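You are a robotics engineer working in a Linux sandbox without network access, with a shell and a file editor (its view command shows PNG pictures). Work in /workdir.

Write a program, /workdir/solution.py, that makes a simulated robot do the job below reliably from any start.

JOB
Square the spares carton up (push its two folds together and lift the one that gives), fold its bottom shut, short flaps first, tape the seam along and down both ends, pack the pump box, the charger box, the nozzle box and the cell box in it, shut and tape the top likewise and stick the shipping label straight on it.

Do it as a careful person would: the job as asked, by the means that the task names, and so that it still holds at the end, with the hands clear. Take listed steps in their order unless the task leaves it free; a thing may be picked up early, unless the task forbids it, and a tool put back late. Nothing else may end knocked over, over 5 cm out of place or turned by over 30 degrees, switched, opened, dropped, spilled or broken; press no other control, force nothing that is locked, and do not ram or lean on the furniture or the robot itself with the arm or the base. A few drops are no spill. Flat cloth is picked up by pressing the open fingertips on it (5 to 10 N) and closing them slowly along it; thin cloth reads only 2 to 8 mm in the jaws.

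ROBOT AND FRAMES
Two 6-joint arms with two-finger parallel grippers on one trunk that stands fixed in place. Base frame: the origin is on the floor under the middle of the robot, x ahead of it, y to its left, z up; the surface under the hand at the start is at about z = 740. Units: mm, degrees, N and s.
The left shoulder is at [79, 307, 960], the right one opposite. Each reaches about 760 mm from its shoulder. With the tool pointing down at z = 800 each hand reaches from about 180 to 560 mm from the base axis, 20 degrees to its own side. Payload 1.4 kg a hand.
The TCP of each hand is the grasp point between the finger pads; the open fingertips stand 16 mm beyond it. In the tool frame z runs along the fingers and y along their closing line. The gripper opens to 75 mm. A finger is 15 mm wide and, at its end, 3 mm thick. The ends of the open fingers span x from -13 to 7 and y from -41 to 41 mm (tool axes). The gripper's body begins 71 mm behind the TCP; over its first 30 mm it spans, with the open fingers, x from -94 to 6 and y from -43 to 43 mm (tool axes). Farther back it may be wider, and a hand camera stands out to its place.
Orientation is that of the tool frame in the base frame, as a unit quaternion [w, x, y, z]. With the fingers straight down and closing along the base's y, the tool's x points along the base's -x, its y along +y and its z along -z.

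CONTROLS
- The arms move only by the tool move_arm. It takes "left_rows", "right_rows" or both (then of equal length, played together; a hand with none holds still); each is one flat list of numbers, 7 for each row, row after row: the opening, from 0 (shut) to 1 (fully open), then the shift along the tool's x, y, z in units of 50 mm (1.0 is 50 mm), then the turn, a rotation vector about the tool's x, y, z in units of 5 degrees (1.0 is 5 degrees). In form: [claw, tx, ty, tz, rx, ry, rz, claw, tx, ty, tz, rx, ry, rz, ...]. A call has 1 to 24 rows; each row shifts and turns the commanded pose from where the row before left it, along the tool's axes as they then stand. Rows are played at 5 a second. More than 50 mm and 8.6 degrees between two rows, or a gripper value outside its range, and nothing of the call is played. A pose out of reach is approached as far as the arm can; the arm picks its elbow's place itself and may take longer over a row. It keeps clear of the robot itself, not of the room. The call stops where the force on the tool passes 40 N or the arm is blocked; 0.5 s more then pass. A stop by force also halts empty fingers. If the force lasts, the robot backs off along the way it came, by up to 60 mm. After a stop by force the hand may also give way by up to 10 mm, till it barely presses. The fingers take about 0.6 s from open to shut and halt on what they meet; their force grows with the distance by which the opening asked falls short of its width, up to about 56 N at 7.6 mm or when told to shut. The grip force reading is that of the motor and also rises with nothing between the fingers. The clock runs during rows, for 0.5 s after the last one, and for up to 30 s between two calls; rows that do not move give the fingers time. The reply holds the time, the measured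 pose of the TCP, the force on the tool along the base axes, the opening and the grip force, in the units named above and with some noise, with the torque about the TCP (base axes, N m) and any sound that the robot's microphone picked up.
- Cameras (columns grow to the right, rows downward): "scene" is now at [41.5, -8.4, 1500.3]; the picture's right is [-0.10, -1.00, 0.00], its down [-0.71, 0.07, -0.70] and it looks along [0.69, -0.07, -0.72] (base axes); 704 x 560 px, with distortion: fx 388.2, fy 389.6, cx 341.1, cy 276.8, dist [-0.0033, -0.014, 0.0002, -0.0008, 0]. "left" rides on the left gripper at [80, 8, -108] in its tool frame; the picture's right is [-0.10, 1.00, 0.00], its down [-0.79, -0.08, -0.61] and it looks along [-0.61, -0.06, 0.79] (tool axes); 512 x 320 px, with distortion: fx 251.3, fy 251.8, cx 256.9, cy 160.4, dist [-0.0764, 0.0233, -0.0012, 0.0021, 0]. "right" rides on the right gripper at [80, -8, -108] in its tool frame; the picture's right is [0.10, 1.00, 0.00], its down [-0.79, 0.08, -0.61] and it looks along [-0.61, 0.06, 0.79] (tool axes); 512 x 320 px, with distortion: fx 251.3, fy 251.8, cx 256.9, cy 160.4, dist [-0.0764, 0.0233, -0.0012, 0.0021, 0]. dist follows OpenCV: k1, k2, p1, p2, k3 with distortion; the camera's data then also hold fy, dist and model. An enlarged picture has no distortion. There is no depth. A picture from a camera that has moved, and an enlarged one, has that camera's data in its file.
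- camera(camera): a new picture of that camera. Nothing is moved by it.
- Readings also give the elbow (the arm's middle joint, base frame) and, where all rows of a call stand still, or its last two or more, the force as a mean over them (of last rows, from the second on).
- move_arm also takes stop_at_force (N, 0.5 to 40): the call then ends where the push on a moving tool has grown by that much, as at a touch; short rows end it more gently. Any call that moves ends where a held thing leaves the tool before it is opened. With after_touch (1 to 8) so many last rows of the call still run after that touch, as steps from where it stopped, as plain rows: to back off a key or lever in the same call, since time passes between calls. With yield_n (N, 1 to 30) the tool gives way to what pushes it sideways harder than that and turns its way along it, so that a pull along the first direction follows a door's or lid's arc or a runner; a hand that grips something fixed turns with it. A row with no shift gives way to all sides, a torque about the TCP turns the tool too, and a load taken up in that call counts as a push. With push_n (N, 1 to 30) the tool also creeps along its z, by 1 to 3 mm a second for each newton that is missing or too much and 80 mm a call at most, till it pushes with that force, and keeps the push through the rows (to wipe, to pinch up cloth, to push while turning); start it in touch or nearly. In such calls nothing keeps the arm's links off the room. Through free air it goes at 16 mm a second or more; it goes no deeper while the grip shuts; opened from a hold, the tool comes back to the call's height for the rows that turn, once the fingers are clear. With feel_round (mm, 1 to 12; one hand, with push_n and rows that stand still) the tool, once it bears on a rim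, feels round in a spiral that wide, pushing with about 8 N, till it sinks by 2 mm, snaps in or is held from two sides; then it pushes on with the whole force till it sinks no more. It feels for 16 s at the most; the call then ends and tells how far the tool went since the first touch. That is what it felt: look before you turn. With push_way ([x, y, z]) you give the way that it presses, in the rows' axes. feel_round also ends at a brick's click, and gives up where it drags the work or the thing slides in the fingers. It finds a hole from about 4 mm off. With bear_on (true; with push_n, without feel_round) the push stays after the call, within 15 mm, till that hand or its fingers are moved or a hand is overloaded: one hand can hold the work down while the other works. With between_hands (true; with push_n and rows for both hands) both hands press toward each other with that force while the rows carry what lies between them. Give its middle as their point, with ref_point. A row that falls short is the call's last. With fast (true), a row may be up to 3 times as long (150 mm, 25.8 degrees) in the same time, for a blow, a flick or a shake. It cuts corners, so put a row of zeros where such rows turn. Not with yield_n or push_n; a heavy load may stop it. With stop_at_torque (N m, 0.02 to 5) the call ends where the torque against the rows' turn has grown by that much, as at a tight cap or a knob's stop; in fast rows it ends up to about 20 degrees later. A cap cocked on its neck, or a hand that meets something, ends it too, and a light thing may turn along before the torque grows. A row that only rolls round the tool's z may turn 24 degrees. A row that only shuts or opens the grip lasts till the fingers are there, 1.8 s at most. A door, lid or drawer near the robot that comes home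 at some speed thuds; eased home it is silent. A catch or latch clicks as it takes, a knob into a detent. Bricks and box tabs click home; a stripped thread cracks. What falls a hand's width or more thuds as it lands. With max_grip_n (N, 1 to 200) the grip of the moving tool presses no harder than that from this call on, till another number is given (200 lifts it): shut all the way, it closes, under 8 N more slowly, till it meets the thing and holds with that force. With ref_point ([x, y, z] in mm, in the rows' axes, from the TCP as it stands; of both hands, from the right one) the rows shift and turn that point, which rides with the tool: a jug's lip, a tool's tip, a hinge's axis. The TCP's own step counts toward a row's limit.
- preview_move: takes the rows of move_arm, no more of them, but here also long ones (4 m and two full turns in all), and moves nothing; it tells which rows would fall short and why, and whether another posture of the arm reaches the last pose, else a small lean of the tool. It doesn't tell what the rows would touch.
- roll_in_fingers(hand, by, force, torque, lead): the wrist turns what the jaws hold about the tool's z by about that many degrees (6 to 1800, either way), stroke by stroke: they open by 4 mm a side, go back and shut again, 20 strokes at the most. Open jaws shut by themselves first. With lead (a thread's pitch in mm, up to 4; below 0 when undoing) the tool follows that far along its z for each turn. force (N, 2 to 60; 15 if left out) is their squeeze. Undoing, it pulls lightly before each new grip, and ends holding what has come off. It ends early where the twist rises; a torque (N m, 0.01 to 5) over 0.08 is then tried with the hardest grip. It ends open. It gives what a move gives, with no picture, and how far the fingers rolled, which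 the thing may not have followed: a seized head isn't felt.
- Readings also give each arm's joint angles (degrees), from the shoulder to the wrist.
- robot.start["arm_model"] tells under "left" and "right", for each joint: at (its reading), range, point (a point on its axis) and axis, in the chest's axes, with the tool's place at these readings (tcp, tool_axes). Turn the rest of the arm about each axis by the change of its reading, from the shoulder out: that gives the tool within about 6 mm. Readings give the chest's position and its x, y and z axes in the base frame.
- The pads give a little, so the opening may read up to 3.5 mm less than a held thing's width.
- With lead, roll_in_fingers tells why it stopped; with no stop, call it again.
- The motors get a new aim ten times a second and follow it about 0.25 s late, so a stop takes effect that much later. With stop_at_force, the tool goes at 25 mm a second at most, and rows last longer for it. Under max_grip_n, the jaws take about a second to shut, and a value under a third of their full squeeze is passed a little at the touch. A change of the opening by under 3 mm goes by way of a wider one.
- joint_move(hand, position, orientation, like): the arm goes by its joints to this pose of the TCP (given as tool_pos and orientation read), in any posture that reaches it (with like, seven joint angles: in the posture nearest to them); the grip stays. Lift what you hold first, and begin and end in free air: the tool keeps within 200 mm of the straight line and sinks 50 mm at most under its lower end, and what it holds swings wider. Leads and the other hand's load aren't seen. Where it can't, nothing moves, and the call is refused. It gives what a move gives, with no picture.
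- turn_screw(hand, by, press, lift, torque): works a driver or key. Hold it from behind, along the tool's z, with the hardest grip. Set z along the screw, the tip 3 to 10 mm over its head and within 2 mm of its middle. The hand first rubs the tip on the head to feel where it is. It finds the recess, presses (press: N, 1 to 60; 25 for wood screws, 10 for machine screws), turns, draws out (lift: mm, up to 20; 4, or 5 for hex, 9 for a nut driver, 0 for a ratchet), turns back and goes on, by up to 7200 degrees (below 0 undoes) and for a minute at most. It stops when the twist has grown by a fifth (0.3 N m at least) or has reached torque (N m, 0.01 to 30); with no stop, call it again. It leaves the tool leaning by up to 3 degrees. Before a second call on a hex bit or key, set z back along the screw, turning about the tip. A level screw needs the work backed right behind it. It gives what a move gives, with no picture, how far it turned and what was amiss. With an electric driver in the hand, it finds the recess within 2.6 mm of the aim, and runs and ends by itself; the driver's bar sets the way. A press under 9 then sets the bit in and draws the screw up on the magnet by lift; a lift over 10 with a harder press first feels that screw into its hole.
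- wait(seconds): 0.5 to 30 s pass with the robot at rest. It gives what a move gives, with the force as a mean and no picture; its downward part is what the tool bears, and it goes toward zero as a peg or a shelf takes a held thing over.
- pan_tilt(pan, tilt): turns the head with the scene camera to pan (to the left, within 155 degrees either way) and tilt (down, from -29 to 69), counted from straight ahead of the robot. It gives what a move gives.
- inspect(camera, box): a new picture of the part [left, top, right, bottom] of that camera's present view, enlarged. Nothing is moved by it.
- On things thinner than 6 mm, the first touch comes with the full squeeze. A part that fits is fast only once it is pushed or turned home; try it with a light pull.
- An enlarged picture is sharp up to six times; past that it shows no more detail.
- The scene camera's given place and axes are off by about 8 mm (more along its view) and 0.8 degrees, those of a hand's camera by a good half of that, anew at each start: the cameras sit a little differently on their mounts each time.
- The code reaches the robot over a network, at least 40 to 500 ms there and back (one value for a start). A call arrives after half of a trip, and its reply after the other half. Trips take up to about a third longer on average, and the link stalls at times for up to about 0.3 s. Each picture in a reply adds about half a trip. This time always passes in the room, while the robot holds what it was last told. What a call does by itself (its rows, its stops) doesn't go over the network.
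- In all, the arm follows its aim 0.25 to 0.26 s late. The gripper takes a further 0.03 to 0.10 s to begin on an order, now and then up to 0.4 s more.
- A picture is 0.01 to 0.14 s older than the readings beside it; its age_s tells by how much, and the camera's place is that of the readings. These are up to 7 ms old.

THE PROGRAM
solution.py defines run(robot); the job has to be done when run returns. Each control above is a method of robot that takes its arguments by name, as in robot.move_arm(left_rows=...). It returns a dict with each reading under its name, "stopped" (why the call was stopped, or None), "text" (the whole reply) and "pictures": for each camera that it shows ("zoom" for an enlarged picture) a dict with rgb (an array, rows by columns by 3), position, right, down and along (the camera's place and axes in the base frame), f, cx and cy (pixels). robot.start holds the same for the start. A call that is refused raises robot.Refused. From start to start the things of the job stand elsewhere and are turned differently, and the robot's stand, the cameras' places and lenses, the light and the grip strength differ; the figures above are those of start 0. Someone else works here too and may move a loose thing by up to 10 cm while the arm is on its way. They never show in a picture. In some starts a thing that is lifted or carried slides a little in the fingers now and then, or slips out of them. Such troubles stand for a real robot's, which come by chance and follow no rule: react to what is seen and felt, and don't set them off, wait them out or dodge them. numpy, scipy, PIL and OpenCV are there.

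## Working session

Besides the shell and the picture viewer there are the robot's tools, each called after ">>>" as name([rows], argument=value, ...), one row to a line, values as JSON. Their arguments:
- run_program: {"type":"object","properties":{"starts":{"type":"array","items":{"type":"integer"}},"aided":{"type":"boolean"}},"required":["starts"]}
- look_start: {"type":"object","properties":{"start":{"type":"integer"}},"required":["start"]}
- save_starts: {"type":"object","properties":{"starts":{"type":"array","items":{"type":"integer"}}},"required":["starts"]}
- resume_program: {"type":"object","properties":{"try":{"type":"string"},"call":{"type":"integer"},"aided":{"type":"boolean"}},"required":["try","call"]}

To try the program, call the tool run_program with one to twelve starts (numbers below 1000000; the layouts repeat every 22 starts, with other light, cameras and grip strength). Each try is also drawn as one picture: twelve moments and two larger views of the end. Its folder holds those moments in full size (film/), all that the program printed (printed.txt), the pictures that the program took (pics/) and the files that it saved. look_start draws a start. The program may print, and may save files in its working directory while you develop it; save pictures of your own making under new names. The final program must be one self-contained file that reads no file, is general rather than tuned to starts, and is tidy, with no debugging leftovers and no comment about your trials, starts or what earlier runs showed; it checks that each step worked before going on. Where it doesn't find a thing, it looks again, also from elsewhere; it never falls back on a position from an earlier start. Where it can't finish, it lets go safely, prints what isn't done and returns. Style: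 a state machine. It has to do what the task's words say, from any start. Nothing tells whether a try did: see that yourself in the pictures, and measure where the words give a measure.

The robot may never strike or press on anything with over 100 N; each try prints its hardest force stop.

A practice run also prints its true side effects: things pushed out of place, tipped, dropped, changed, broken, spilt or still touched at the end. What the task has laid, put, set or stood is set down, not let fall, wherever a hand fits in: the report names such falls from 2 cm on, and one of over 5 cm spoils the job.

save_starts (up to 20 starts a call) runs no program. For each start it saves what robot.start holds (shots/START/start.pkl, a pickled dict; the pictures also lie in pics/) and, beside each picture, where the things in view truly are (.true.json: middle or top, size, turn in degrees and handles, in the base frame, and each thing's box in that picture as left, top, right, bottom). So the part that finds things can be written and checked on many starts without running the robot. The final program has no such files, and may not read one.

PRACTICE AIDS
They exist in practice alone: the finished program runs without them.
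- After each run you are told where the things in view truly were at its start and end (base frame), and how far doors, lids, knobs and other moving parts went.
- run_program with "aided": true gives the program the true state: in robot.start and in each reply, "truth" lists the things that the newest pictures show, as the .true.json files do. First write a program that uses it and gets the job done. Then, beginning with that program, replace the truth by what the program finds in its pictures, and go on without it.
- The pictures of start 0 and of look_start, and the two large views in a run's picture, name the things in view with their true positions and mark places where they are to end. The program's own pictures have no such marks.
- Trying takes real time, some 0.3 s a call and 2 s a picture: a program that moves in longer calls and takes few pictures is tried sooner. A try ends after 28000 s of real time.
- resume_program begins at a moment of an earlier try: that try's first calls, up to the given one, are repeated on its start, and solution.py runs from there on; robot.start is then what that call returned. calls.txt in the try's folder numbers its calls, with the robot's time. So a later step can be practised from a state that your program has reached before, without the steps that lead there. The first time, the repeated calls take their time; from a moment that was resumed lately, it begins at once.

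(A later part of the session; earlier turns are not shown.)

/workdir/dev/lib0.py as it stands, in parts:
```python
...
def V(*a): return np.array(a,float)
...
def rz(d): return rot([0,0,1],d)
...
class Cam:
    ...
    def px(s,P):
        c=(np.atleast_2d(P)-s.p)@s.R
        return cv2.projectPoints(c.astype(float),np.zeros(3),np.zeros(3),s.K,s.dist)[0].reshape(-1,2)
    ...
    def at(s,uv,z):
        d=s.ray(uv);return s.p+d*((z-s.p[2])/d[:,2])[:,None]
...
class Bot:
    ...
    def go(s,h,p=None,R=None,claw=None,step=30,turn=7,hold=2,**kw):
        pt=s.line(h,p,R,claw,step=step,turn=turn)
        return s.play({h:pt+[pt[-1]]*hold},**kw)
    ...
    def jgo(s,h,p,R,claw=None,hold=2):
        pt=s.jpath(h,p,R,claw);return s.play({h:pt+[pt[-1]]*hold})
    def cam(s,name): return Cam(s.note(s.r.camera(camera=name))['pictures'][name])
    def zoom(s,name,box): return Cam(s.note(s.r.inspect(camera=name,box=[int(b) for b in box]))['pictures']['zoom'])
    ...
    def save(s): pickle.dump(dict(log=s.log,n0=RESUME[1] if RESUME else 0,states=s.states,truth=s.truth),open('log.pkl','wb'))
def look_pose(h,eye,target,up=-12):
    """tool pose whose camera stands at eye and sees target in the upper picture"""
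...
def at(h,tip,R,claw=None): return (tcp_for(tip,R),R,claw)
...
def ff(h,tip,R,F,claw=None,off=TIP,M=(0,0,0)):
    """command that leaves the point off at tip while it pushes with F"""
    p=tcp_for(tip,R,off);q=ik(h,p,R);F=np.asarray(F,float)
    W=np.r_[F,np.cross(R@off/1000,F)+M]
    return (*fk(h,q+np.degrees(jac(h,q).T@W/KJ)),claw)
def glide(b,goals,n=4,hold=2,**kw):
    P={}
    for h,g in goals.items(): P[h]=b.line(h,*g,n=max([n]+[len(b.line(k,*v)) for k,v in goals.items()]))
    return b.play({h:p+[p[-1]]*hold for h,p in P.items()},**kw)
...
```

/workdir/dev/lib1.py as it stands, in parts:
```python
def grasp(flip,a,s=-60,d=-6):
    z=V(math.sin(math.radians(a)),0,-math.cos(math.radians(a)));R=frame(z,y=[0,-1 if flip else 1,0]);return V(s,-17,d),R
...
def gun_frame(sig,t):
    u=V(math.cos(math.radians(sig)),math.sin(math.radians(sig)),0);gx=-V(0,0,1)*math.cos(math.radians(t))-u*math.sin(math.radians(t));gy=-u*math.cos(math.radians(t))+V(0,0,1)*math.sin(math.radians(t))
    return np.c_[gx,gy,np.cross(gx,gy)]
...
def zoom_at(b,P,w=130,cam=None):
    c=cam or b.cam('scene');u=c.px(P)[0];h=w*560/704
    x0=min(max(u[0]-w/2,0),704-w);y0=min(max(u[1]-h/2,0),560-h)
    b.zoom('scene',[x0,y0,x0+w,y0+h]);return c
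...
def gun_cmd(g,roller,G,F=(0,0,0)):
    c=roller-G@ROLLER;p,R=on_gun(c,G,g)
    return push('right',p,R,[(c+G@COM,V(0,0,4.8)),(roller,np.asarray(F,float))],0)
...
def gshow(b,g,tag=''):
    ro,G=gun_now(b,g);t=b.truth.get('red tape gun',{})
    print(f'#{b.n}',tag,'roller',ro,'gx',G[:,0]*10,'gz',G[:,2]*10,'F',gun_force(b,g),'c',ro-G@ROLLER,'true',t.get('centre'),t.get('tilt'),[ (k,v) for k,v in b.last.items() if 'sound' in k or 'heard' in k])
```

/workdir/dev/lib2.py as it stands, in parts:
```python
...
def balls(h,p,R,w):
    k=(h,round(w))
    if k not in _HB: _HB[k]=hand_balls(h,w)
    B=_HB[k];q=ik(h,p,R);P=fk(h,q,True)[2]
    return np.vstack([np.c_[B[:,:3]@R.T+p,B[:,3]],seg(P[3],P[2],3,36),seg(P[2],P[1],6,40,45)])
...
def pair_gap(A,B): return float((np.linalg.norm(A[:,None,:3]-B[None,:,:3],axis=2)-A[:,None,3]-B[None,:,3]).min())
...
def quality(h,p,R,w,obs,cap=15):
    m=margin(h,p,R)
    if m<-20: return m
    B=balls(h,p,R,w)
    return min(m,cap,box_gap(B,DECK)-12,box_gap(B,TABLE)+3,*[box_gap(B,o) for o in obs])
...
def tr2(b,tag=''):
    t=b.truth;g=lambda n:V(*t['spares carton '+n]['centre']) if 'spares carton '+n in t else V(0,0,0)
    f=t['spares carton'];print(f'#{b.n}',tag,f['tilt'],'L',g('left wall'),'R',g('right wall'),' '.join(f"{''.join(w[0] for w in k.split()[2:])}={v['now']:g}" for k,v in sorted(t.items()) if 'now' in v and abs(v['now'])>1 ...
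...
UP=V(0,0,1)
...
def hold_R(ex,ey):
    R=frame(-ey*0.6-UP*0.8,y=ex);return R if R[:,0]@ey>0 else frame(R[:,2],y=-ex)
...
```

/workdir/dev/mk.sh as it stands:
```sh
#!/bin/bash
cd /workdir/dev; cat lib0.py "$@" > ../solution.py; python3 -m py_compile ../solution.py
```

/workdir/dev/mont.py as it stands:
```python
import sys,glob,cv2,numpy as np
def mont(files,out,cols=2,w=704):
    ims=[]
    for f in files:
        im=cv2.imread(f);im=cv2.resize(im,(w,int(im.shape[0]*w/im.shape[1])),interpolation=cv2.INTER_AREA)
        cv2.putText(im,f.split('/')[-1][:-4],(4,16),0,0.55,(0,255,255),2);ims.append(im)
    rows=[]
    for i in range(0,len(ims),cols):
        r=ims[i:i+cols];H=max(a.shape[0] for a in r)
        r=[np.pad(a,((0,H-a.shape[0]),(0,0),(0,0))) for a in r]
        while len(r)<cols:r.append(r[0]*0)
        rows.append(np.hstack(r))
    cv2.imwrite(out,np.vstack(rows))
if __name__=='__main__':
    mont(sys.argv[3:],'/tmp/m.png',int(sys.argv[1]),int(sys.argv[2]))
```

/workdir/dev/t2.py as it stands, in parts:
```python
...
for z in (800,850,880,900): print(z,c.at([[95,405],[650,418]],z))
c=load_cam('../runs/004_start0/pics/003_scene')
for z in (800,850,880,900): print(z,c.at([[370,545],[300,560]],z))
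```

View /tmp/m.png

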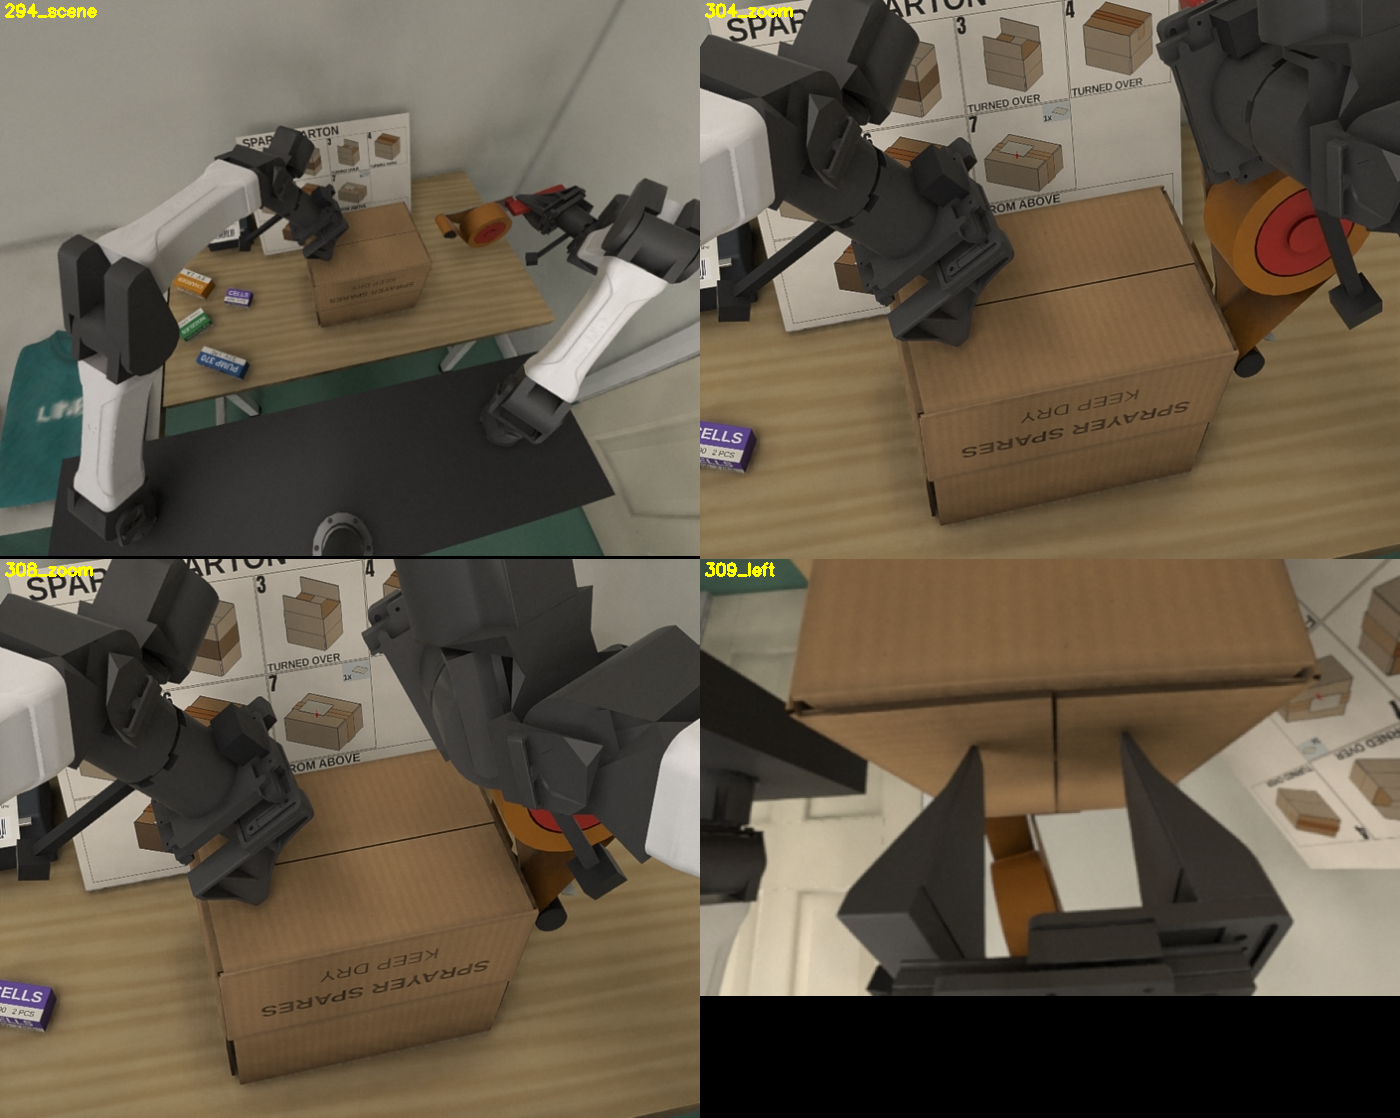

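```bash
cd /workdir/dev
cat > e14.py <<'E'
RESUME=('032_start18',243)
def run(robot):
    b=Bot(robot);g=grasp(1,15,-55)
    C=V(449.5,-157,927);psi=3;Y=rz(psi);ex,ey=Y[:,0],Y[:,1];Rf=hold_R(ex,ey);P=C+ey*80;sig=90+psi
    def to(y,z,t,F,n=4,left=True):
        G={'right':gun_cmd(g,C-ex*6+ey*y+UP*z,gun_frame(sig,t),F)}
        if left: G['left']=ff('left',P+UP*2,Rf,-UP*14-ey*(F@ey),0.8)
        glide(b,G,n=n,hold=2);gshow(b,g)
    to(-133,8,-60,5*ey);to(-128,22,-45,3*ey);to(-112,20,-30,0*ey);to(-108,14,-15,-8*UP)
    c=b.cam('scene');zoom_at(b,C,260,c)
    to(-80,14,0,-8*UP);to(-40,14,0,-8*UP);tr2(b)
    c=b.cam('scene');zoom_at(b,C,260,c);b.cam('left')
    glide(b,{'left':at('left',P+UP*10,Rf,0.8)});glide(b,{'left':at('left',P+UP*60+ey*200,Rf,0.8)});tr2(b)
    for y in (0,50,100): to(y,14,0,-8*UP,left=False)
    tr2(b);c=b.cam('scene');zoom_at(b,C,260,c);b.cam('left')
    b.save()
E
sed -i "s/print(f'#{b.n}',tag,'roller',ro,'gx',G\[:,0\]\*10,'gz',G\[:,2\]\*10,'F',gun_force(b,g),'c',ro-G@ROLLER,'true',t.get('centre'),t.get('tilt'),.*/print(f'#{b.n}',tag,'ro',ro,'gx',G[:,0]*10,'F',gun_force(b,g),'dc',V(*t.get('centre',[0,0,0]))-ro+G@ROLLER,b.last.get('heard',''))/" lib1.py; ./mk.sh lib1.py lib2.py e14.py
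```

```text
(no output)
```

>>> resume_program(try="032_start18", call=243, aided=true)

```text
start 18: the program ran to its end; ended at 623 s after 19 calls; force stops 0; side effects: sp gun is still touched; picture: runs/033_start18/film.png
truly, at the start (base frame, mm): spares carton middle [425.0, -50.0, 742.0], turned -90.0 degrees; pump box middle [311.0, 191.0, 757.0], turned 59.0 degrees; spares carton inside top [380.0, -50.0, 828.0], turned -90.0 degrees; charger box middle [534.0, 256.0, 757.0], turned 55.0 degrees; nozzle box middle [419.0, 256.0, 754.0], turned 120.0 degrees; cell box middle [472.0, 149.0, 751.0], turned -112.0 degrees; shipping label middle [665.0, 160.0, 815.0], turned -90.0 degrees; spares carton front bottom flap middle [331.0, -50.0, 742.0], turned to 0.0 degrees (shut 90.0, open 0.0); spares carton left bottom flap middle [335.0, -15.0, 749.0], turned to 0.0 degrees (shut 90.0, open 0.0); spares carton back bottom flap middle [331.0, -220.0, 752.0], turned to 0.0 degrees (shut 90.0, open 0.0); spares carton left wall middle [425.0, -15.0, 749.0], turned to 2.0 degrees (shut 90.0, open 0.0); spares carton back wall middle [425.0, -220.0, 752.0], turned to 178.0 degrees (shut 90.0, open 0.0); spares carton front top flap middle [519.0, -50.0, 742.0], turned to 0.0 degrees (shut 90.0, open 0.0); spares carton left top flap middle [515.0, -15.0, 749.0], turned to 0.0 degrees (shut 90.0, open 0.0); spares carton back top flap middle [519.0, -220.0, 752.0], turned to 0.0 degrees (shut 90.0, open 0.0); folded teal t-shirt middle [307.0, 496.0, 769.0], turned -89.0 degrees
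truly, at the end (base frame, mm): spares carton middle [357.0, -155.0, 876.0], turned -89.0 degrees; pump box middle [311.0, 191.0, 757.0], turned 59.0 degrees; charger box middle [534.0, 256.0, 757.0], turned 55.0 degrees; nozzle box middle [419.0, 256.0, 754.0], turned 120.0 degrees; cell box middle [472.0, 149.0, 751.0], turned -112.0 degrees; shipping label middle [665.0, 160.0, 815.0], turned -90.0 degrees; red tape gun middle [440.0, -121.0, 1085.0], turned -97.0 degrees; spares carton left wall middle [443.0, -32.0, 876.0], turned to 89.5 degrees (shut 90.0, open 0.0); spares carton left bottom flap middle [443.0, -75.0, 921.0], turned to 93.2 degrees (shut 90.0, open 0.0); spares carton back bottom flap middle [488.0, -154.0, 927.0], turned to 90.5 degrees (shut 90.0, open 0.0); spares carton front bottom flap middle [401.0, -154.0, 927.0], turned to 90.4 degrees (shut 90.0, open 0.0); spares carton right bottom flap middle [446.0, -234.0, 913.0], turned to 103.8 degrees (shut 90.0, open 0.0); spares carton left top flap middle [443.0, -33.0, 786.0], turned to 0.6 degrees (shut 90.0, open 0.0); spares carton back wall middle [531.0, -153.0, 876.0], turned to 90.5 degrees (shut 90.0, open 0.0); spares carton right wall middle [446.0, -276.0, 876.0], turned to 89.5 degrees (shut 90.0, open 0.0); label feeder middle [691.0, 160.0, 777.0], turned -90.0 degrees
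truly, parts that move: spares carton front bottom flap turns from 90 (shut) to 0 (open) degrees: 0 at the start, 0 to 90.4 on the way, 90.4 at the end; spares carton left bottom flap turns from 90 (shut) to 0 (open) degrees: 0 at the start, 0 to 93.2 on the way, 93.2 at the end; spares carton back bottom flap turns from 90 (shut) to 0 (open) degrees: 0 at the start, 0 to 90.5 on the way, 90.5 at the end; spares carton left wall turns from 90 (shut) to 0 (open) degrees: 2 at the start, 2 to 89.5 on the way, 89.5 at the end; spares carton back wall turns from 90 (shut) to 0 (open) degrees: 178 at the start, 90.5 to 178 on the way, 90.5 at the end; spares carton front top flap turns from 90 (shut) to 0 (open) degrees: 0 at the start, -7.2 to 0.4 on the way, -1.4 at the end; spares carton left top flap turns from 90 (shut) to 0 (open) degrees: 0 at the start, 0 to 0.7 on the way, 0.6 at the end; spares carton back top flap turns from 90 (shut) to 0 (open) degrees: 0 at the start, 0 to 0 on the way, 0 at the end
#244  ro [ 425.8 -261.7  951.7] gx [-1.4  9.  -4.1] F [ 0.2  1.1 -1. ] dc [ 5.2  0.2 -5.3] rip
#245  ro [ 434.3 -261.   959.7] gx [-1.   7.6 -6.5] F [ 0.1  0.6 -0.9] dc [ 2.4 -1.1 -6. ] 
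#246  ro [ 450.5 -268.4  949.1] gx [-0.2  5.  -8.6] F [-0.2 -0.1 -0.6] dc [ 0.1 -2.4 -6.7] 
#247  ro [ 451.4 -265.1  944.3] gx [-0.   2.6 -9.7] F [ 0.1  0.1 -8.6] dc [-2.2 -1.4 -3.7] 
#250  ro [ 454.3 -245.7  944.2] gx [  0.2  -0.2 -10. ] F [-1.1  0.4 -7.6] dc [-2.8 -2.6 -3. ] rip
#251  ro [ 450.4 -209.4  944. ] gx [  0.2  -0.3 -10. ] F [-0.3  1.  -8.4] dc [-2.5 -3.8 -2.4] rip
#251  90 L [444. -32. 876.] R [ 447. -276.  876.] bbf=90.5 btf=3 bw=90.5 fbf=90.4 lbf=93.1 lw=89.5 rbf=103.8 rw=89.5
#256  90 L [444. -32. 876.] R [ 447. -276.  876.] bbf=90.5 btf=3 bw=90.5 fbf=90.4 lbf=93.2 lw=89.5 rbf=103.8 rw=89.5
#257  ro [ 446.9 -166.8  943.8] gx [  0.1  -0.2 -10. ] F [-0.   0.9 -8.7] dc [-1.7 -4.4 -1.9] rip
#258  ro [ 444.3 -116.4  943.4] gx [  0.1  -0.2 -10. ] F [-0.2  0.7 -8.6] dc [-1.3 -5.1 -1.2] rip
#259  ro [441.5 -68.7 943. ] gx [  0.1  -0.2 -10. ] F [-0.2  0.9 -8.9] dc [-1.7 -5.8 -0.2] rip
#259  90 L [443. -32. 876.] R [ 446. -276.  876.] bbf=90.5 btf=3 bw=90.5 fbf=90.4 lbf=93.2 lw=89.5 rbf=103.8 rw=89.5
```

```bash
cd /workdir; python3 dev/mont.py 2 700 $(ls runs/033_start18/pics/*.png | tail -8 | sed -n '4p;5p;7p;8p')
```

```text
(no output)
```

View /tmp/m.png

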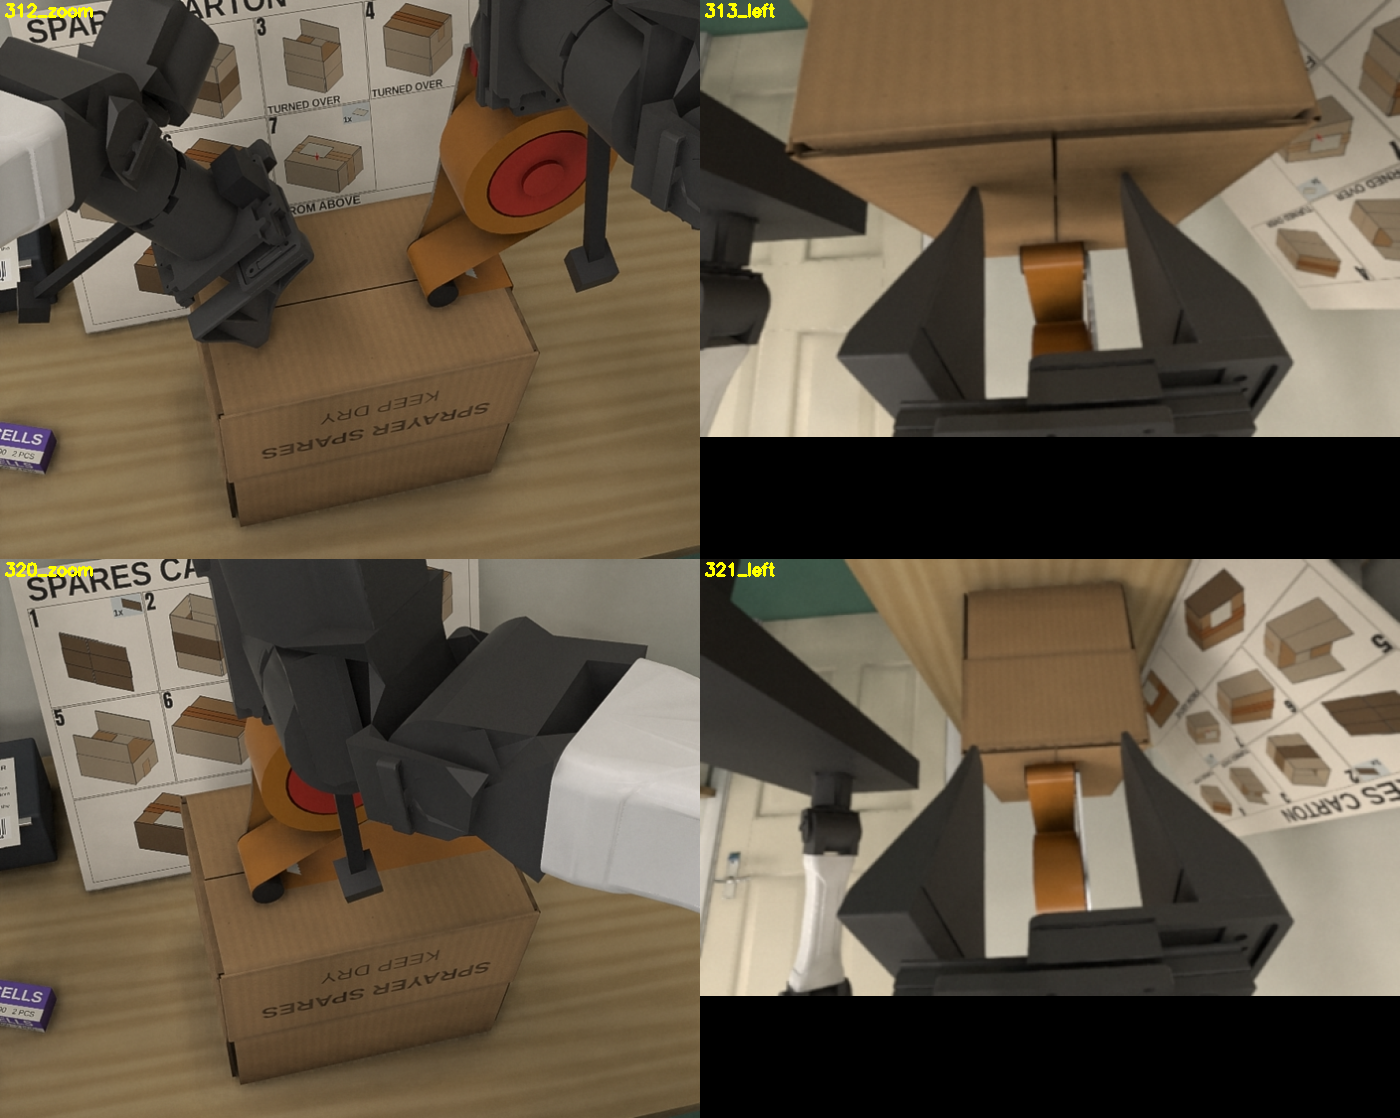

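```bash
cd /workdir/dev
cat > e15.py <<'E'
RESUME=('033_start18',261)
def run(robot):
    b=Bot(robot);g=grasp(1,15,-55)
    C=V(444.5,-154,927);psi=1;Y=rz(psi);ex,ey=Y[:,0],Y[:,1];sig=90+psi
    def to(y,z,t,F=V(0,0,0),n=4):
        glide(b,{'right':gun_cmd(g,C-ex*1+ey*y+UP*z,gun_frame(sig,t),F)},n=n,hold=2);gshow(b,g)
    m,p,R=look_pose('left',V(300,150,830),V(445,-20,890));print(m,p,R[:,2])
    b.go('left',b.cmd['left'][0]+V(-60,120,0));b.jgo('left',p,R,1)
    def see():
        c=b.cam('left');tr2(b)
    to(116,14,20,-6*UP);see()
    to(128,12,30,-2*UP);to(136,0,40,-1*UP);to(135,-20,50,-1*UP);see()
    to(134,-45,55,-1*UP);to(134,-65,55,-1*UP);see()
    for t in (45,38,30,22): to(136+(45-t)*0.3,-65,t,-1*UP);see()
    to(200,-40,22);see()
    b.save()
E
./mk.sh lib1.py lib2.py e15.py; python3 - <<'E'
exec(open('lib0.py').read());exec(open('lib1.py').read());exec(open('lib2.py').read())
C=V(444,-154,927);Y=rz(1);ex,ey=Y[:,0],Y[:,1];g=grasp(1,15,-55)
for eye in ([300,150,830],[330,200,830],[380,220,830],[300,200,900]):
    m,p,R=look_pose('left',V(*eye),V(445,-20,890));BL=balls('left',p,R,75);print(m,p,R[:,2],quality('left',p,R,75,[]),end=' ')
    for y,z,t in ((135,-20,50),(134,-65,55),(200,-40,22)):
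        p,R,_=gun_cmd(g,C+ey*y+UP*z,gun_frame(91,t));print(round(pair_gap(BL,balls('right',p,R,22))),end=' ')
    print()
E
```

```text
16.895025358311727 [381.   59.9 888.6] [ 0.6 -0.8 -0.2] 15 39 -2 42 
29.871679078251844 [393.3  94.5 884.7] [ 0.3 -0.9 -0.2] 15 47 2 75 
27.185867608976082 [405.9  99.8 884.9] [ 0.4 -0.9 -0.2] 15 49 8 80 
30.0 [385.7  97.3 915.4] [ 0.3 -0.9 -0.4] 15 23 -11 64 
```

```bash
cd /workdir/dev; python3 - <<'E'
exec(open('lib0.py').read());exec(open('lib1.py').read());exec(open('lib2.py').read())
C=V(444,-154,927);Y=rz(1);ex,ey=Y[:,0],Y[:,1];g=grasp(1,15,-55)
for eye in ([230,120,830],[250,200,830],[300,280,830],[220,60,820]):
    m,p,R=look_pose('left',V(*eye),V(445,-20,890));BL=balls('left',p,R,75);print(m,p,R[:,2],quality('left',p,R,75,[]),end=' ')
    for y,z,t in ((135,-20,50),(134,-65,55),(200,-40,22)):
        p,R,_=gun_cmd(g,C+ey*y+UP*z,gun_frame(91,t));print(round(pair_gap(BL,balls('right',p,R,22))),end=' ')
    print()
E
sed -i 's/V(300,150,830)/V(300,280,830)/; s/c=b.cam(.left.);tr2(b)/c=b.cam("left");u=c.px(V(445,-20,890))[0];x0=min(max(u[0]-80,0),352);y0=min(max(u[1]-50,0),220);b.zoom("left",[x0,y0,x0+160,y0+100]);tr2(b)/' e15.py; ./mk.sh lib1.py lib2.py e15.py
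```

```text
14.037156045501334 [327.8  43.9 882.7] [ 0.9 -0.4 -0.2] 14.037156045501334 47 2 51 
12.258597190398334 [344.6 116.2 876.4] [ 0.4 -0.9 -0.2] 12.258597190398334 70 14 102 
21.315556589857096 [357.2 168.1 878.3] [ 0.4 -0.9 -0.3] 15 88 39 118 
18.936762146752983 [329.8   9.3 879.1] [ 1.  -0.2 -0.1] 1.1590133202160189 49 14 55 
```

>>> resume_program(try="033_start18", call=261, aided=true)

```text
start 18: the program ran to its end; ended at 652 s after 30 calls; force stops 0; side effects: sp gun is still touched; picture: runs/034_start18/film.png
truly, at the start (base frame, mm): spares carton middle [425.0, -50.0, 742.0], turned -90.0 degrees; pump box middle [311.0, 191.0, 757.0], turned 59.0 degrees; spares carton inside top [380.0, -50.0, 828.0], turned -90.0 degrees; charger box middle [534.0, 256.0, 757.0], turned 55.0 degrees; nozzle box middle [419.0, 256.0, 754.0], turned 120.0 degrees; cell box middle [472.0, 149.0, 751.0], turned -112.0 degrees; shipping label middle [665.0, 160.0, 815.0], turned -90.0 degrees; spares carton front bottom flap middle [331.0, -50.0, 742.0], turned to 0.0 degrees (shut 90.0, open 0.0); spares carton left bottom flap middle [335.0, -15.0, 749.0], turned to 0.0 degrees (shut 90.0, open 0.0); spares carton back bottom flap middle [331.0, -220.0, 752.0], turned to 0.0 degrees (shut 90.0, open 0.0); spares carton left wall middle [425.0, -15.0, 749.0], turned to 2.0 degrees (shut 90.0, open 0.0); spares carton back wall middle [425.0, -220.0, 752.0], turned to 178.0 degrees (shut 90.0, open 0.0); spares carton front top flap middle [519.0, -50.0, 742.0], turned to 0.0 degrees (shut 90.0, open 0.0); spares carton left top flap middle [515.0, -15.0, 749.0], turned to 0.0 degrees (shut 90.0, open 0.0); spares carton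 back top flap middle [519.0, -220.0, 752.0], turned to 0.0 degrees (shut 90.0, open 0.0); folded teal t-shirt middle [307.0, 496.0, 769.0], turned -89.0 degrees
truly, at the end (base frame, mm): spares carton middle [357.0, -170.0, 876.0], turned -88.0 degrees; pump box middle [311.0, 191.0, 757.0], turned 59.0 degrees; charger box middle [534.0, 256.0, 757.0], turned 55.0 degrees; nozzle box middle [419.0, 256.0, 754.0], turned 120.0 degrees; cell box middle [472.0, 149.0, 751.0], turned -112.0 degrees; shipping label middle [665.0, 160.0, 815.0], turned -90.0 degrees; red tape gun middle [441.0, 49.0, 1042.0], turned -90.0 degrees; spares carton left wall middle [440.0, -46.0, 876.0], turned to 89.5 degrees (shut 90.0, open 0.0); spares carton left top flap middle [440.0, -47.0, 787.0], turned to 0.6 degrees (shut 90.0, open 0.0); spares carton back bottom flap middle [487.0, -168.0, 927.0], turned to 90.3 degrees (shut 90.0, open 0.0); spares carton front bottom flap middle [400.0, -169.0, 927.0], turned to 90.4 degrees (shut 90.0, open 0.0); spares carton back wall middle [531.0, -166.0, 876.0], turned to 90.5 degrees (shut 90.0, open 0.0); folded teal t-shirt middle [307.0, 496.0, 769.0], turned -89.0 degrees; folded teal t-shirt middle [315.0, 487.0, 749.0], turned -91.0 degrees; spares carton front top flap middle [357.0, -170.0, 783.0], turned to -0.2 degrees (shut 90.0, open 0.0); label feeder middle [691.0, 160.0, 777.0], turned -90.0 degrees
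truly, parts that move: spares carton front bottom flap turns from 90 (shut) to 0 (open) degrees: 0 at the start, 0 to 90.4 on the way, 90.4 at the end; spares carton left bottom flap turns from 90 (shut) to 0 (open) degrees: 0 at the start, 0 to 93.2 on the way, 91.6 at the end; spares carton back bottom flap turns from 90 (shut) to 0 (open) degrees: 0 at the start, 0 to 90.5 on the way, 90.3 at the end; spares carton left wall turns from 90 (shut) to 0 (open) degrees: 2 at the start, 2 to 89.5 on the way, 89.5 at the end; spares carton back wall turns from 90 (shut) to 0 (open) degrees: 178 at the start, 90.5 to 178 on the way, 90.5 at the end; spares carton front top flap turns from 90 (shut) to 0 (open) degrees: 0 at the start, -1.4 to 0 on the way, -0.2 at the end; spares carton left top flap turns from 90 (shut) to 0 (open) degrees: 0 at the start, 0 to 0.6 on the way, 0.6 at the end; spares carton back top flap turns from 90 (shut) to 0 (open) degrees: 0 at the start, 0 to 0 on the way, 0 at the end
21.315556589857096 [357.2 168.1 878.3] [ 0.4 -0.9 -0.3]
#265  ro [440.7 -43.3 939.2] gx [ 0.  -3.5 -9.4] F [-0.6  0.2 -5.5] dc [-1.1 -4.3  1.2] rip
#267  90 L [442. -32. 876.] R [ 446. -276.  876.] bbf=90.5 btf=3 bw=90.5 fbf=90.4 lbf=93.2 lw=89.5 rbf=103.8 rw=89.5
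#268  ro [441.5 -24.8 938. ] gx [ 0.1 -4.9 -8.7] F [ 0.1 -0.2 -1.6] dc [-0.4 -2.   0.6] 
#269  ro [442.2 -11.2 924.5] gx [ 0.2 -6.2 -7.8] F [-0.6 -0.6 -0.9] dc [-0.3 -0.2  1. ] rip
#270  ro [442.7 -12.4 903.5] gx [ 0.2 -7.5 -6.7] F [ 0.6 -0.3 -0.1] dc [-0.   0.4  1.4] 
#272  90 L [442. -33. 876.] R [ 446. -276.  876.] bbf=90.4 btf=3 bw=90.5 fbf=90.4 lbf=92.5 lw=89.5 rbf=103.8 rw=89.5
#273  ro [444.2 -13.2 879.2] gx [ 0.2 -8.  -6. ] F [-0.4 -0.5 -0.8] dc [0.5 0.8 1. ] 
#274  ro [444.6 -12.6 860. ] gx [ 0.2 -8.  -6. ] F [-0.4 -0.5 -0.8] dc [0.1 0.  1.3] 
#276  90 L [442. -33. 876.] R [ 446. -276.  876.] bbf=90.4 btf=3 bw=90.5 fbf=90.4 lbf=92.1 lw=89.5 rbf=103.8 rw=89.5
#277  ro [441.1 -12.7 856.7] gx [ 0.2 -7.  -7.2] F [-0.  -0.2 -0.7] dc [-2.4  0.1  1.4] 
#279  90 L [442. -33. 876.] R [ 446. -276.  876.] bbf=90.4 btf=3 bw=90.5 fbf=90.4 lbf=91.9 lw=89.5 rbf=103.8 rw=89.5
#280  ro [442.  -10.3 857.8] gx [ 0.2 -6.1 -7.9] F [-1.1 -0.1 -0.8] dc [-1.4 -0.6  0.8] 
#282  90 L [442. -34. 876.] R [ 446. -276.  876.] bbf=90.4 btf=3 bw=90.5 fbf=90.4 lbf=91.9 lw=89.5 rbf=103.7 rw=89.5
#283  ro [441.7  -3.5 859.9] gx [ 0.2 -4.8 -8.8] F [-0.  -0.5 -0.8] dc [-1.4 -1.3  0.4] 
#285  90 L [441. -39. 876.] R [ 446. -276.  876.] bbf=90.4 btf=3 bw=90.5 fbf=90.4 lbf=91.8 lw=89.5 rbf=103.6 rw=89.5
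#286  ro [443.5  -0.  863.1] gx [ 0.2 -3.5 -9.3] F [-0.5 -0.4 -1.3] dc [-2.7 -2.3 -0.7] 
#288  90 L [440. -46. 876.] R [ 446. -276.  876.] bbf=90.4 btf=3 bw=90.5 fbf=90.4 lbf=91.6 lw=89.5 rbf=103.6 rw=89.5
#289  ro [443.1  48.3 892.5] gx [ 0.1 -3.6 -9.3] F [ 0.1 -0.2 -0.8] dc [-0.6 -3.4 -0.1] 
#291  90 L [440. -46. 876.] R [ 446. -276.  876.] bbf=90.3 btf=3 bw=90.5 fbf=90.4 lbf=91.6 lw=89.5 rbf=103.6 rw=89.5
```

```bash
cd /workdir; python3 dev/mont.py 3 480 $(ls runs/034_start18/pics/*zoom.png | tail -8) $(ls runs/034_start18/pics/*left.png | tail -1)
```

```text
(no output)
```

View /tmp/m.png

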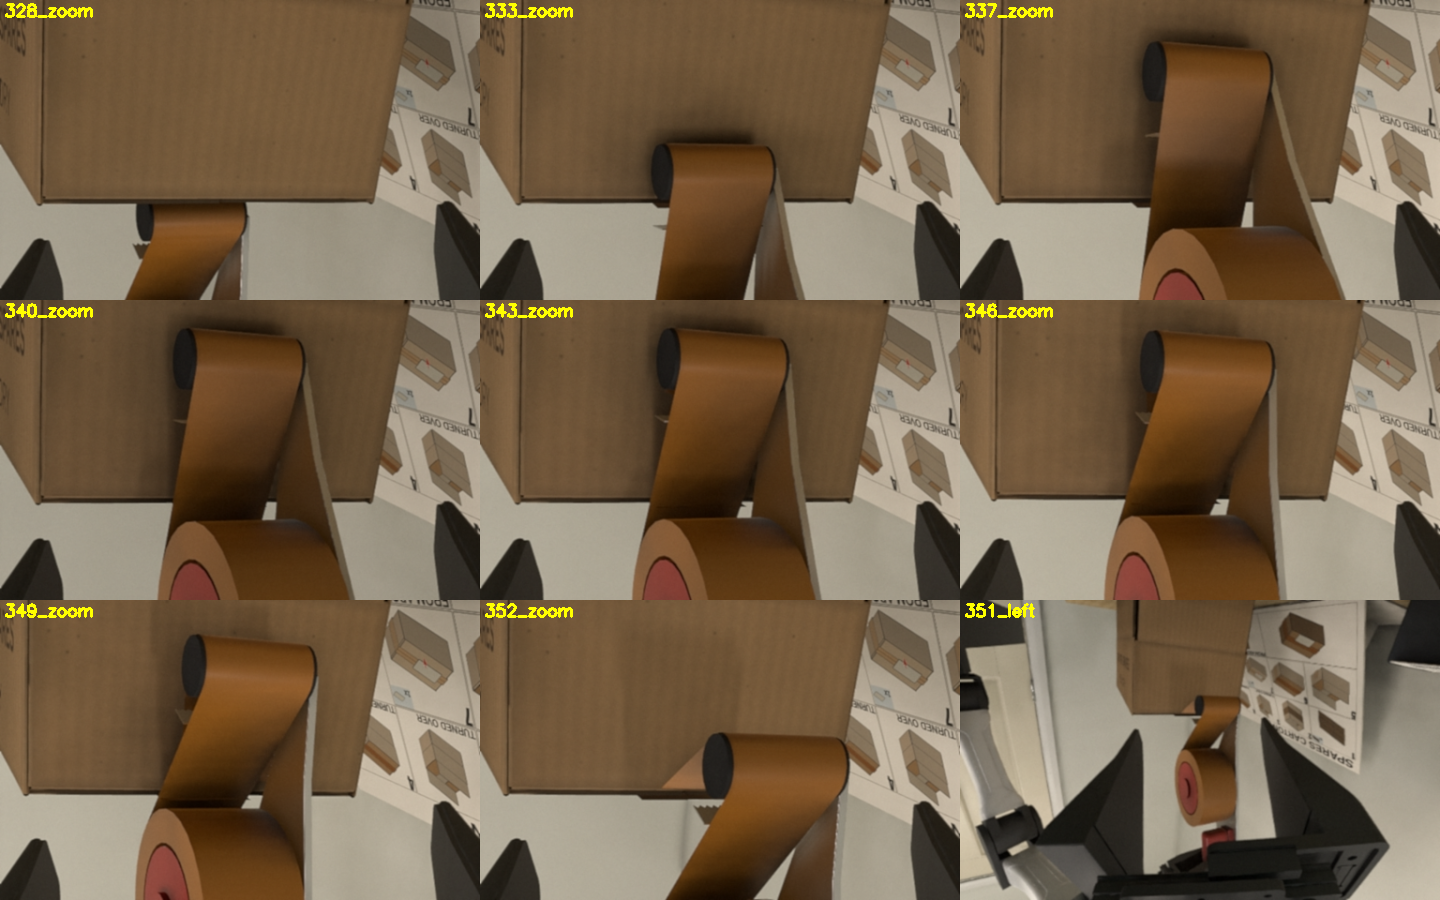

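```bash
cd /workdir; ls runs/00[4-9]*/pics/*.png | tr '\n' ' ' | sed 's/runs\///g; s/_start0\/pics//g'
```

```text
004/000_left.png 004/000_right.png 004/000_scene.png 004/003_scene.png 004/004_zoom.png 004/005_zoom.png 004/006_zoom.png 005/000_left.png 005/000_right.png 005/000_scene.png 005/005_right.png 005/006_zoom.png 005/010_right.png 005/011_zoom.png 005/015_right.png 005/016_zoom.png 005/019_scene.png 005/020_zoom.png 006/000_left.png 006/000_right.png 006/000_scene.png 006/004_right.png 006/005_zoom.png 006/009_right.png 006/013_scene.png 006/014_zoom.png 007/000_left.png 007/000_right.png 007/000_scene.png 007/002_scene.png 007/006_zoom.png 007/009_zoom.png 007/011_zoom.png 007/012_right.png 008/000_left.png 008/000_right.png 008/000_scene.png 008/013_scene.png 008/014_left.png 008/015_right.png 009/000_left.png 009/000_right.png 009/000_scene.png 
```

```bash
cd /workdir; python3 dev/mont.py 3 480 runs/005_start0/pics/0{05_right,06_zoom,10_right,11_zoom,15_right,16_zoom}.png runs/006_start0/pics/00{4_right,5_zoom,9_right}.png
```

```text
(no output)
```

View /tmp/m.png

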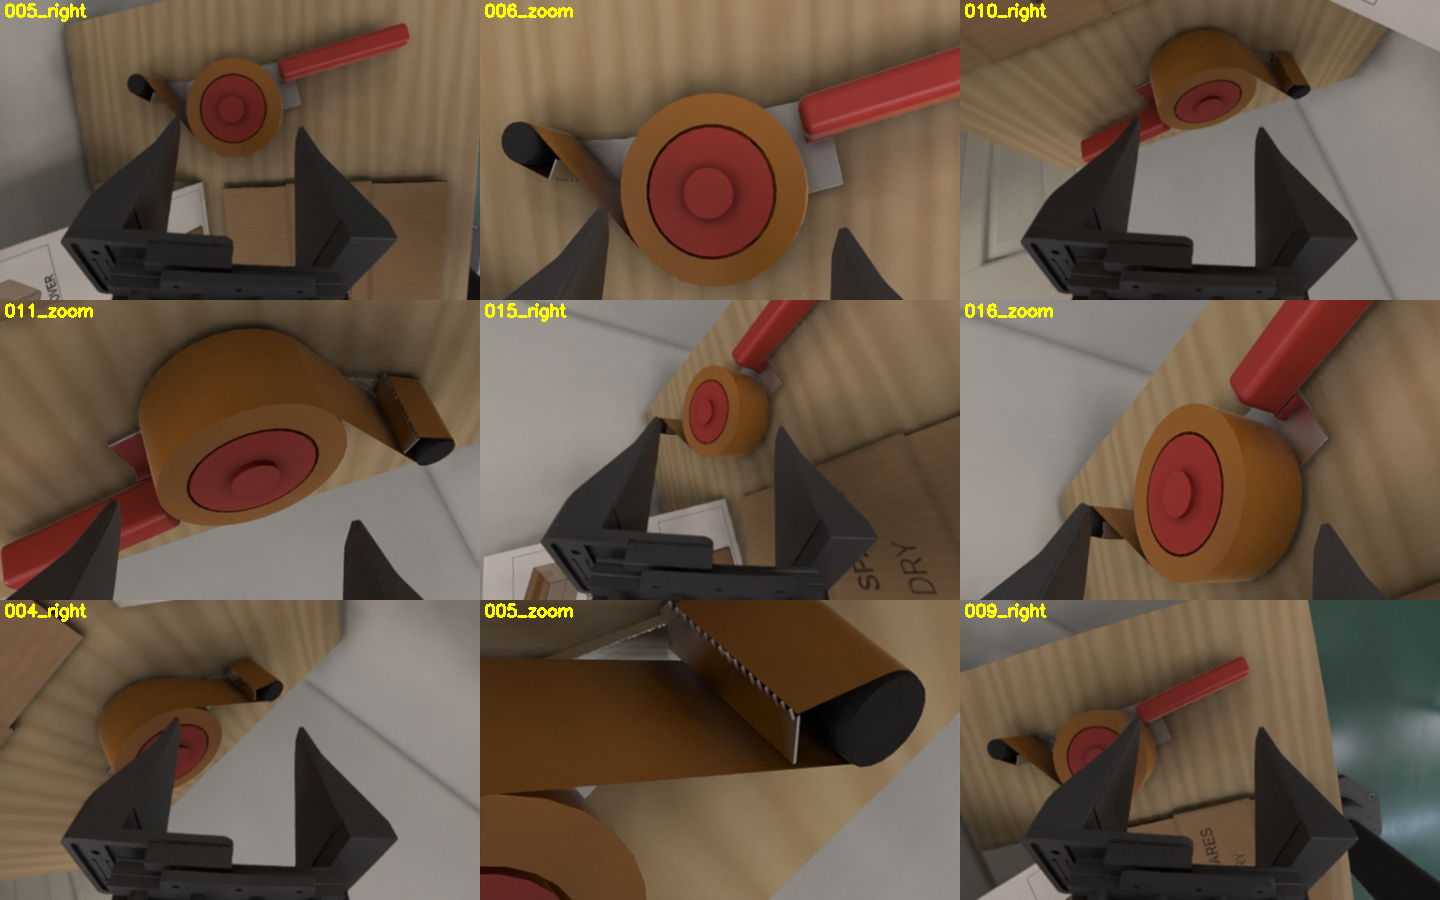

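```bash
cd /workdir/dev; cat > e16.py <<'E'
RESUME=('034_start18',272)
def run(robot):
    b=Bot(robot);g=grasp(1,15,-55)
    C=V(444.5,-154,927);psi=1;Y=rz(psi);ex,ey=Y[:,0],Y[:,1];sig=90+psi
    def to(y,z,t,F=V(0,0,0),n=4):
        glide(b,{'right':gun_cmd(g,C-ex*1+ey*y+UP*z,gun_frame(sig,t),F)},n=n,hold=2);gshow(b,g,str(V(*b.truth['spares carton left wall']['centre'])))
    def see():
        c=b.cam("left");u=c.px(V(445,-20,890))[0];x0=min(max(u[0]-80,0),352);y0=min(max(u[1]-50,0),220);b.zoom("left",[x0,y0,x0+160,y0+100])
    to(129,-45,50,-1*UP);see()
    for y,t in ((130,40),(132,30),(134,20),(136,10),(138,0)): to(y,-45,t,-1*UP);see()
    to(138,-55,0,-2*UP);see()
    to(200,-30,10);see()
    b.save()
E
./mk.sh lib1.py lib2.py e16.py
```

```text
(no output)
```

>>> resume_program(try="034_start18", call=272, aided=true)

```text
start 18: the program ran to its end; ended at 654 s after 24 calls; force stops 0; side effects: sp gun is still touched; picture: runs/035_start18/film.png
truly, at the start (base frame, mm): spares carton middle [425.0, -50.0, 742.0], turned -90.0 degrees; pump box middle [311.0, 191.0, 757.0], turned 59.0 degrees; spares carton inside top [380.0, -50.0, 828.0], turned -90.0 degrees; charger box middle [534.0, 256.0, 757.0], turned 55.0 degrees; nozzle box middle [419.0, 256.0, 754.0], turned 120.0 degrees; cell box middle [472.0, 149.0, 751.0], turned -112.0 degrees; shipping label middle [665.0, 160.0, 815.0], turned -90.0 degrees; spares carton front bottom flap middle [331.0, -50.0, 742.0], turned to 0.0 degrees (shut 90.0, open 0.0); spares carton left bottom flap middle [335.0, -15.0, 749.0], turned to 0.0 degrees (shut 90.0, open 0.0); spares carton back bottom flap middle [331.0, -220.0, 752.0], turned to 0.0 degrees (shut 90.0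, open 0.0); spares carton left wall middle [425.0, -15.0, 749.0], turned to 2.0 degrees (shut 90.0, open 0.0); spares carton back wall middle [425.0, -220.0, 752.0], turned to 178.0 degrees (shut 90.0, open 0.0); spares carton front top flap middle [519.0, -50.0, 742.0], turned to 0.0 degrees (shut 90.0, open 0.0); spares carton left top flap middle [515.0, -15.0, 749.0], turned to 0.0 degrees (shut 90.0, open 0.0); spares carton back top flap middle [519.0, -220.0, 752.0], turned to 0.0 degrees (shut 90.0, open 0.0); folded teal t-shirt middle [307.0, 496.0, 769.0], turned -89.0 degrees
truly, at the end (base frame, mm): spares carton middle [357.0, -167.0, 876.0], turned -88.0 degrees; pump box middle [311.0, 191.0, 757.0], turned 59.0 degrees; charger box middle [534.0, 256.0, 757.0], turned 55.0 degrees; nozzle box middle [419.0, 256.0, 754.0], turned 120.0 degrees; cell box middle [472.0, 149.0, 751.0], turned -112.0 degrees; shipping label middle [665.0, 160.0, 815.0], turned -90.0 degrees; red tape gun middle [441.0, 18.0, 1051.0], turned -89.0 degrees; spares carton left wall middle [440.0, -43.0, 876.0], turned to 89.5 degrees (shut 90.0, open 0.0); spares carton left top flap middle [440.0, -43.0, 787.0], turned to 0.6 degrees (shut 90.0, open 0.0); spares carton back bottom flap middle [487.0, -164.0, 927.0], turned to 90.3 degrees (shut 90.0, open 0.0); spares carton front bottom flap middle [400.0, -165.0, 927.0], turned to 90.4 degrees (shut 90.0, open 0.0); spares carton back wall middle [530.0, -163.0, 876.0], turned to 90.5 degrees (shut 90.0, open 0.0); folded teal t-shirt middle [307.0, 496.0, 769.0], turned -89.0 degrees; folded teal t-shirt middle [315.0, 487.0, 749.0], turned -91.0 degrees; spares carton front top flap middle [356.0, -167.0, 783.0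], turned to -0.2 degrees (shut 90.0, open 0.0); label feeder middle [691.0, 160.0, 777.0], turned -90.0 degrees
truly, parts that move: spares carton front bottom flap turns from 90 (shut) to 0 (open) degrees: 0 at the start, 0 to 90.4 on the way, 90.4 at the end; spares carton left bottom flap turns from 90 (shut) to 0 (open) degrees: 0 at the start, 0 to 93.2 on the way, 91.5 at the end; spares carton back bottom flap turns from 90 (shut) to 0 (open) degrees: 0 at the start, 0 to 90.5 on the way, 90.3 at the end; spares carton left wall turns from 90 (shut) to 0 (open) degrees: 2 at the start, 2 to 89.5 on the way, 89.5 at the end; spares carton back wall turns from 90 (shut) to 0 (open) degrees: 178 at the start, 90.5 to 178 on the way, 90.5 at the end; spares carton front top flap turns from 90 (shut) to 0 (open) degrees: 0 at the start, -0.3 to 0 on the way, -0.2 at the end; spares carton left top flap turns from 90 (shut) to 0 (open) degrees: 0 at the start, 0 to 0.6 on the way, 0.6 at the end; spares carton back top flap turns from 90 (shut) to 0 (open) degrees: 0 at the start, 0 to 2.2 on the way, 1.3 at the end
#273 [441. -36. 876.] ro [443.  -16.7 873.7] gx [ 0.2 -7.5 -6.6] F [ 0.4 -0.2  0.2] dc [-1.3  1.3  1.4] 
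#276 [441. -37. 876.] ro [443.5 -15.5 877.5] gx [ 0.2 -6.3 -7.8] F [-1.5 -0.2 -1. ] dc [-2.2  0.7  0.5] 
#279 [440. -40. 876.] ro [443.  -12.9 878.8] gx [ 0.2 -4.8 -8.8] F [-1.4 -0.2 -0.7] dc [-1.9 -1.3  0.5] 
#282 [440. -42. 876.] ro [444.   -9.6 882.8] gx [ 0.2 -3.2 -9.5] F [-0.8 -0.4 -1. ] dc [-2.4 -2.2 -0.4] snap
#285 [440. -43. 876.] ro [447.2  -1.3 890.3] gx [ 0.3 -1.3 -9.9] F [-0.6 -0.6 -1.9] dc [-2.  -2.8 -1.6] 
#288 [440. -43. 876.] ro [450.4   6.7 901.2] gx [  0.4   0.7 -10. ] F [ 0.3 -0.6 -3. ] dc [-2.  -3.6 -3.6] 
#291 [440. -43. 876.] ro [455.1  13.4 899.9] gx [ 0.6  0.9 -9.9] F [ 0.5 -0.6 -4.8] dc [-2.2 -3.8 -2.6] 
#294 [440. -43. 876.] ro [443.6  50.8 905.4] gx [ 0.2 -1.5 -9.9] F [ 0.4 -0.1 -1.3] dc [-0.6 -4.5 -1.3]
```

```bash
cd /workdir; python3 dev/mont.py 3 480 $(ls runs/035_start18/pics/*zoom.png | tail -8) $(ls runs/035_start18/pics/*left.png | tail -1)
```

```text
(no output)
```

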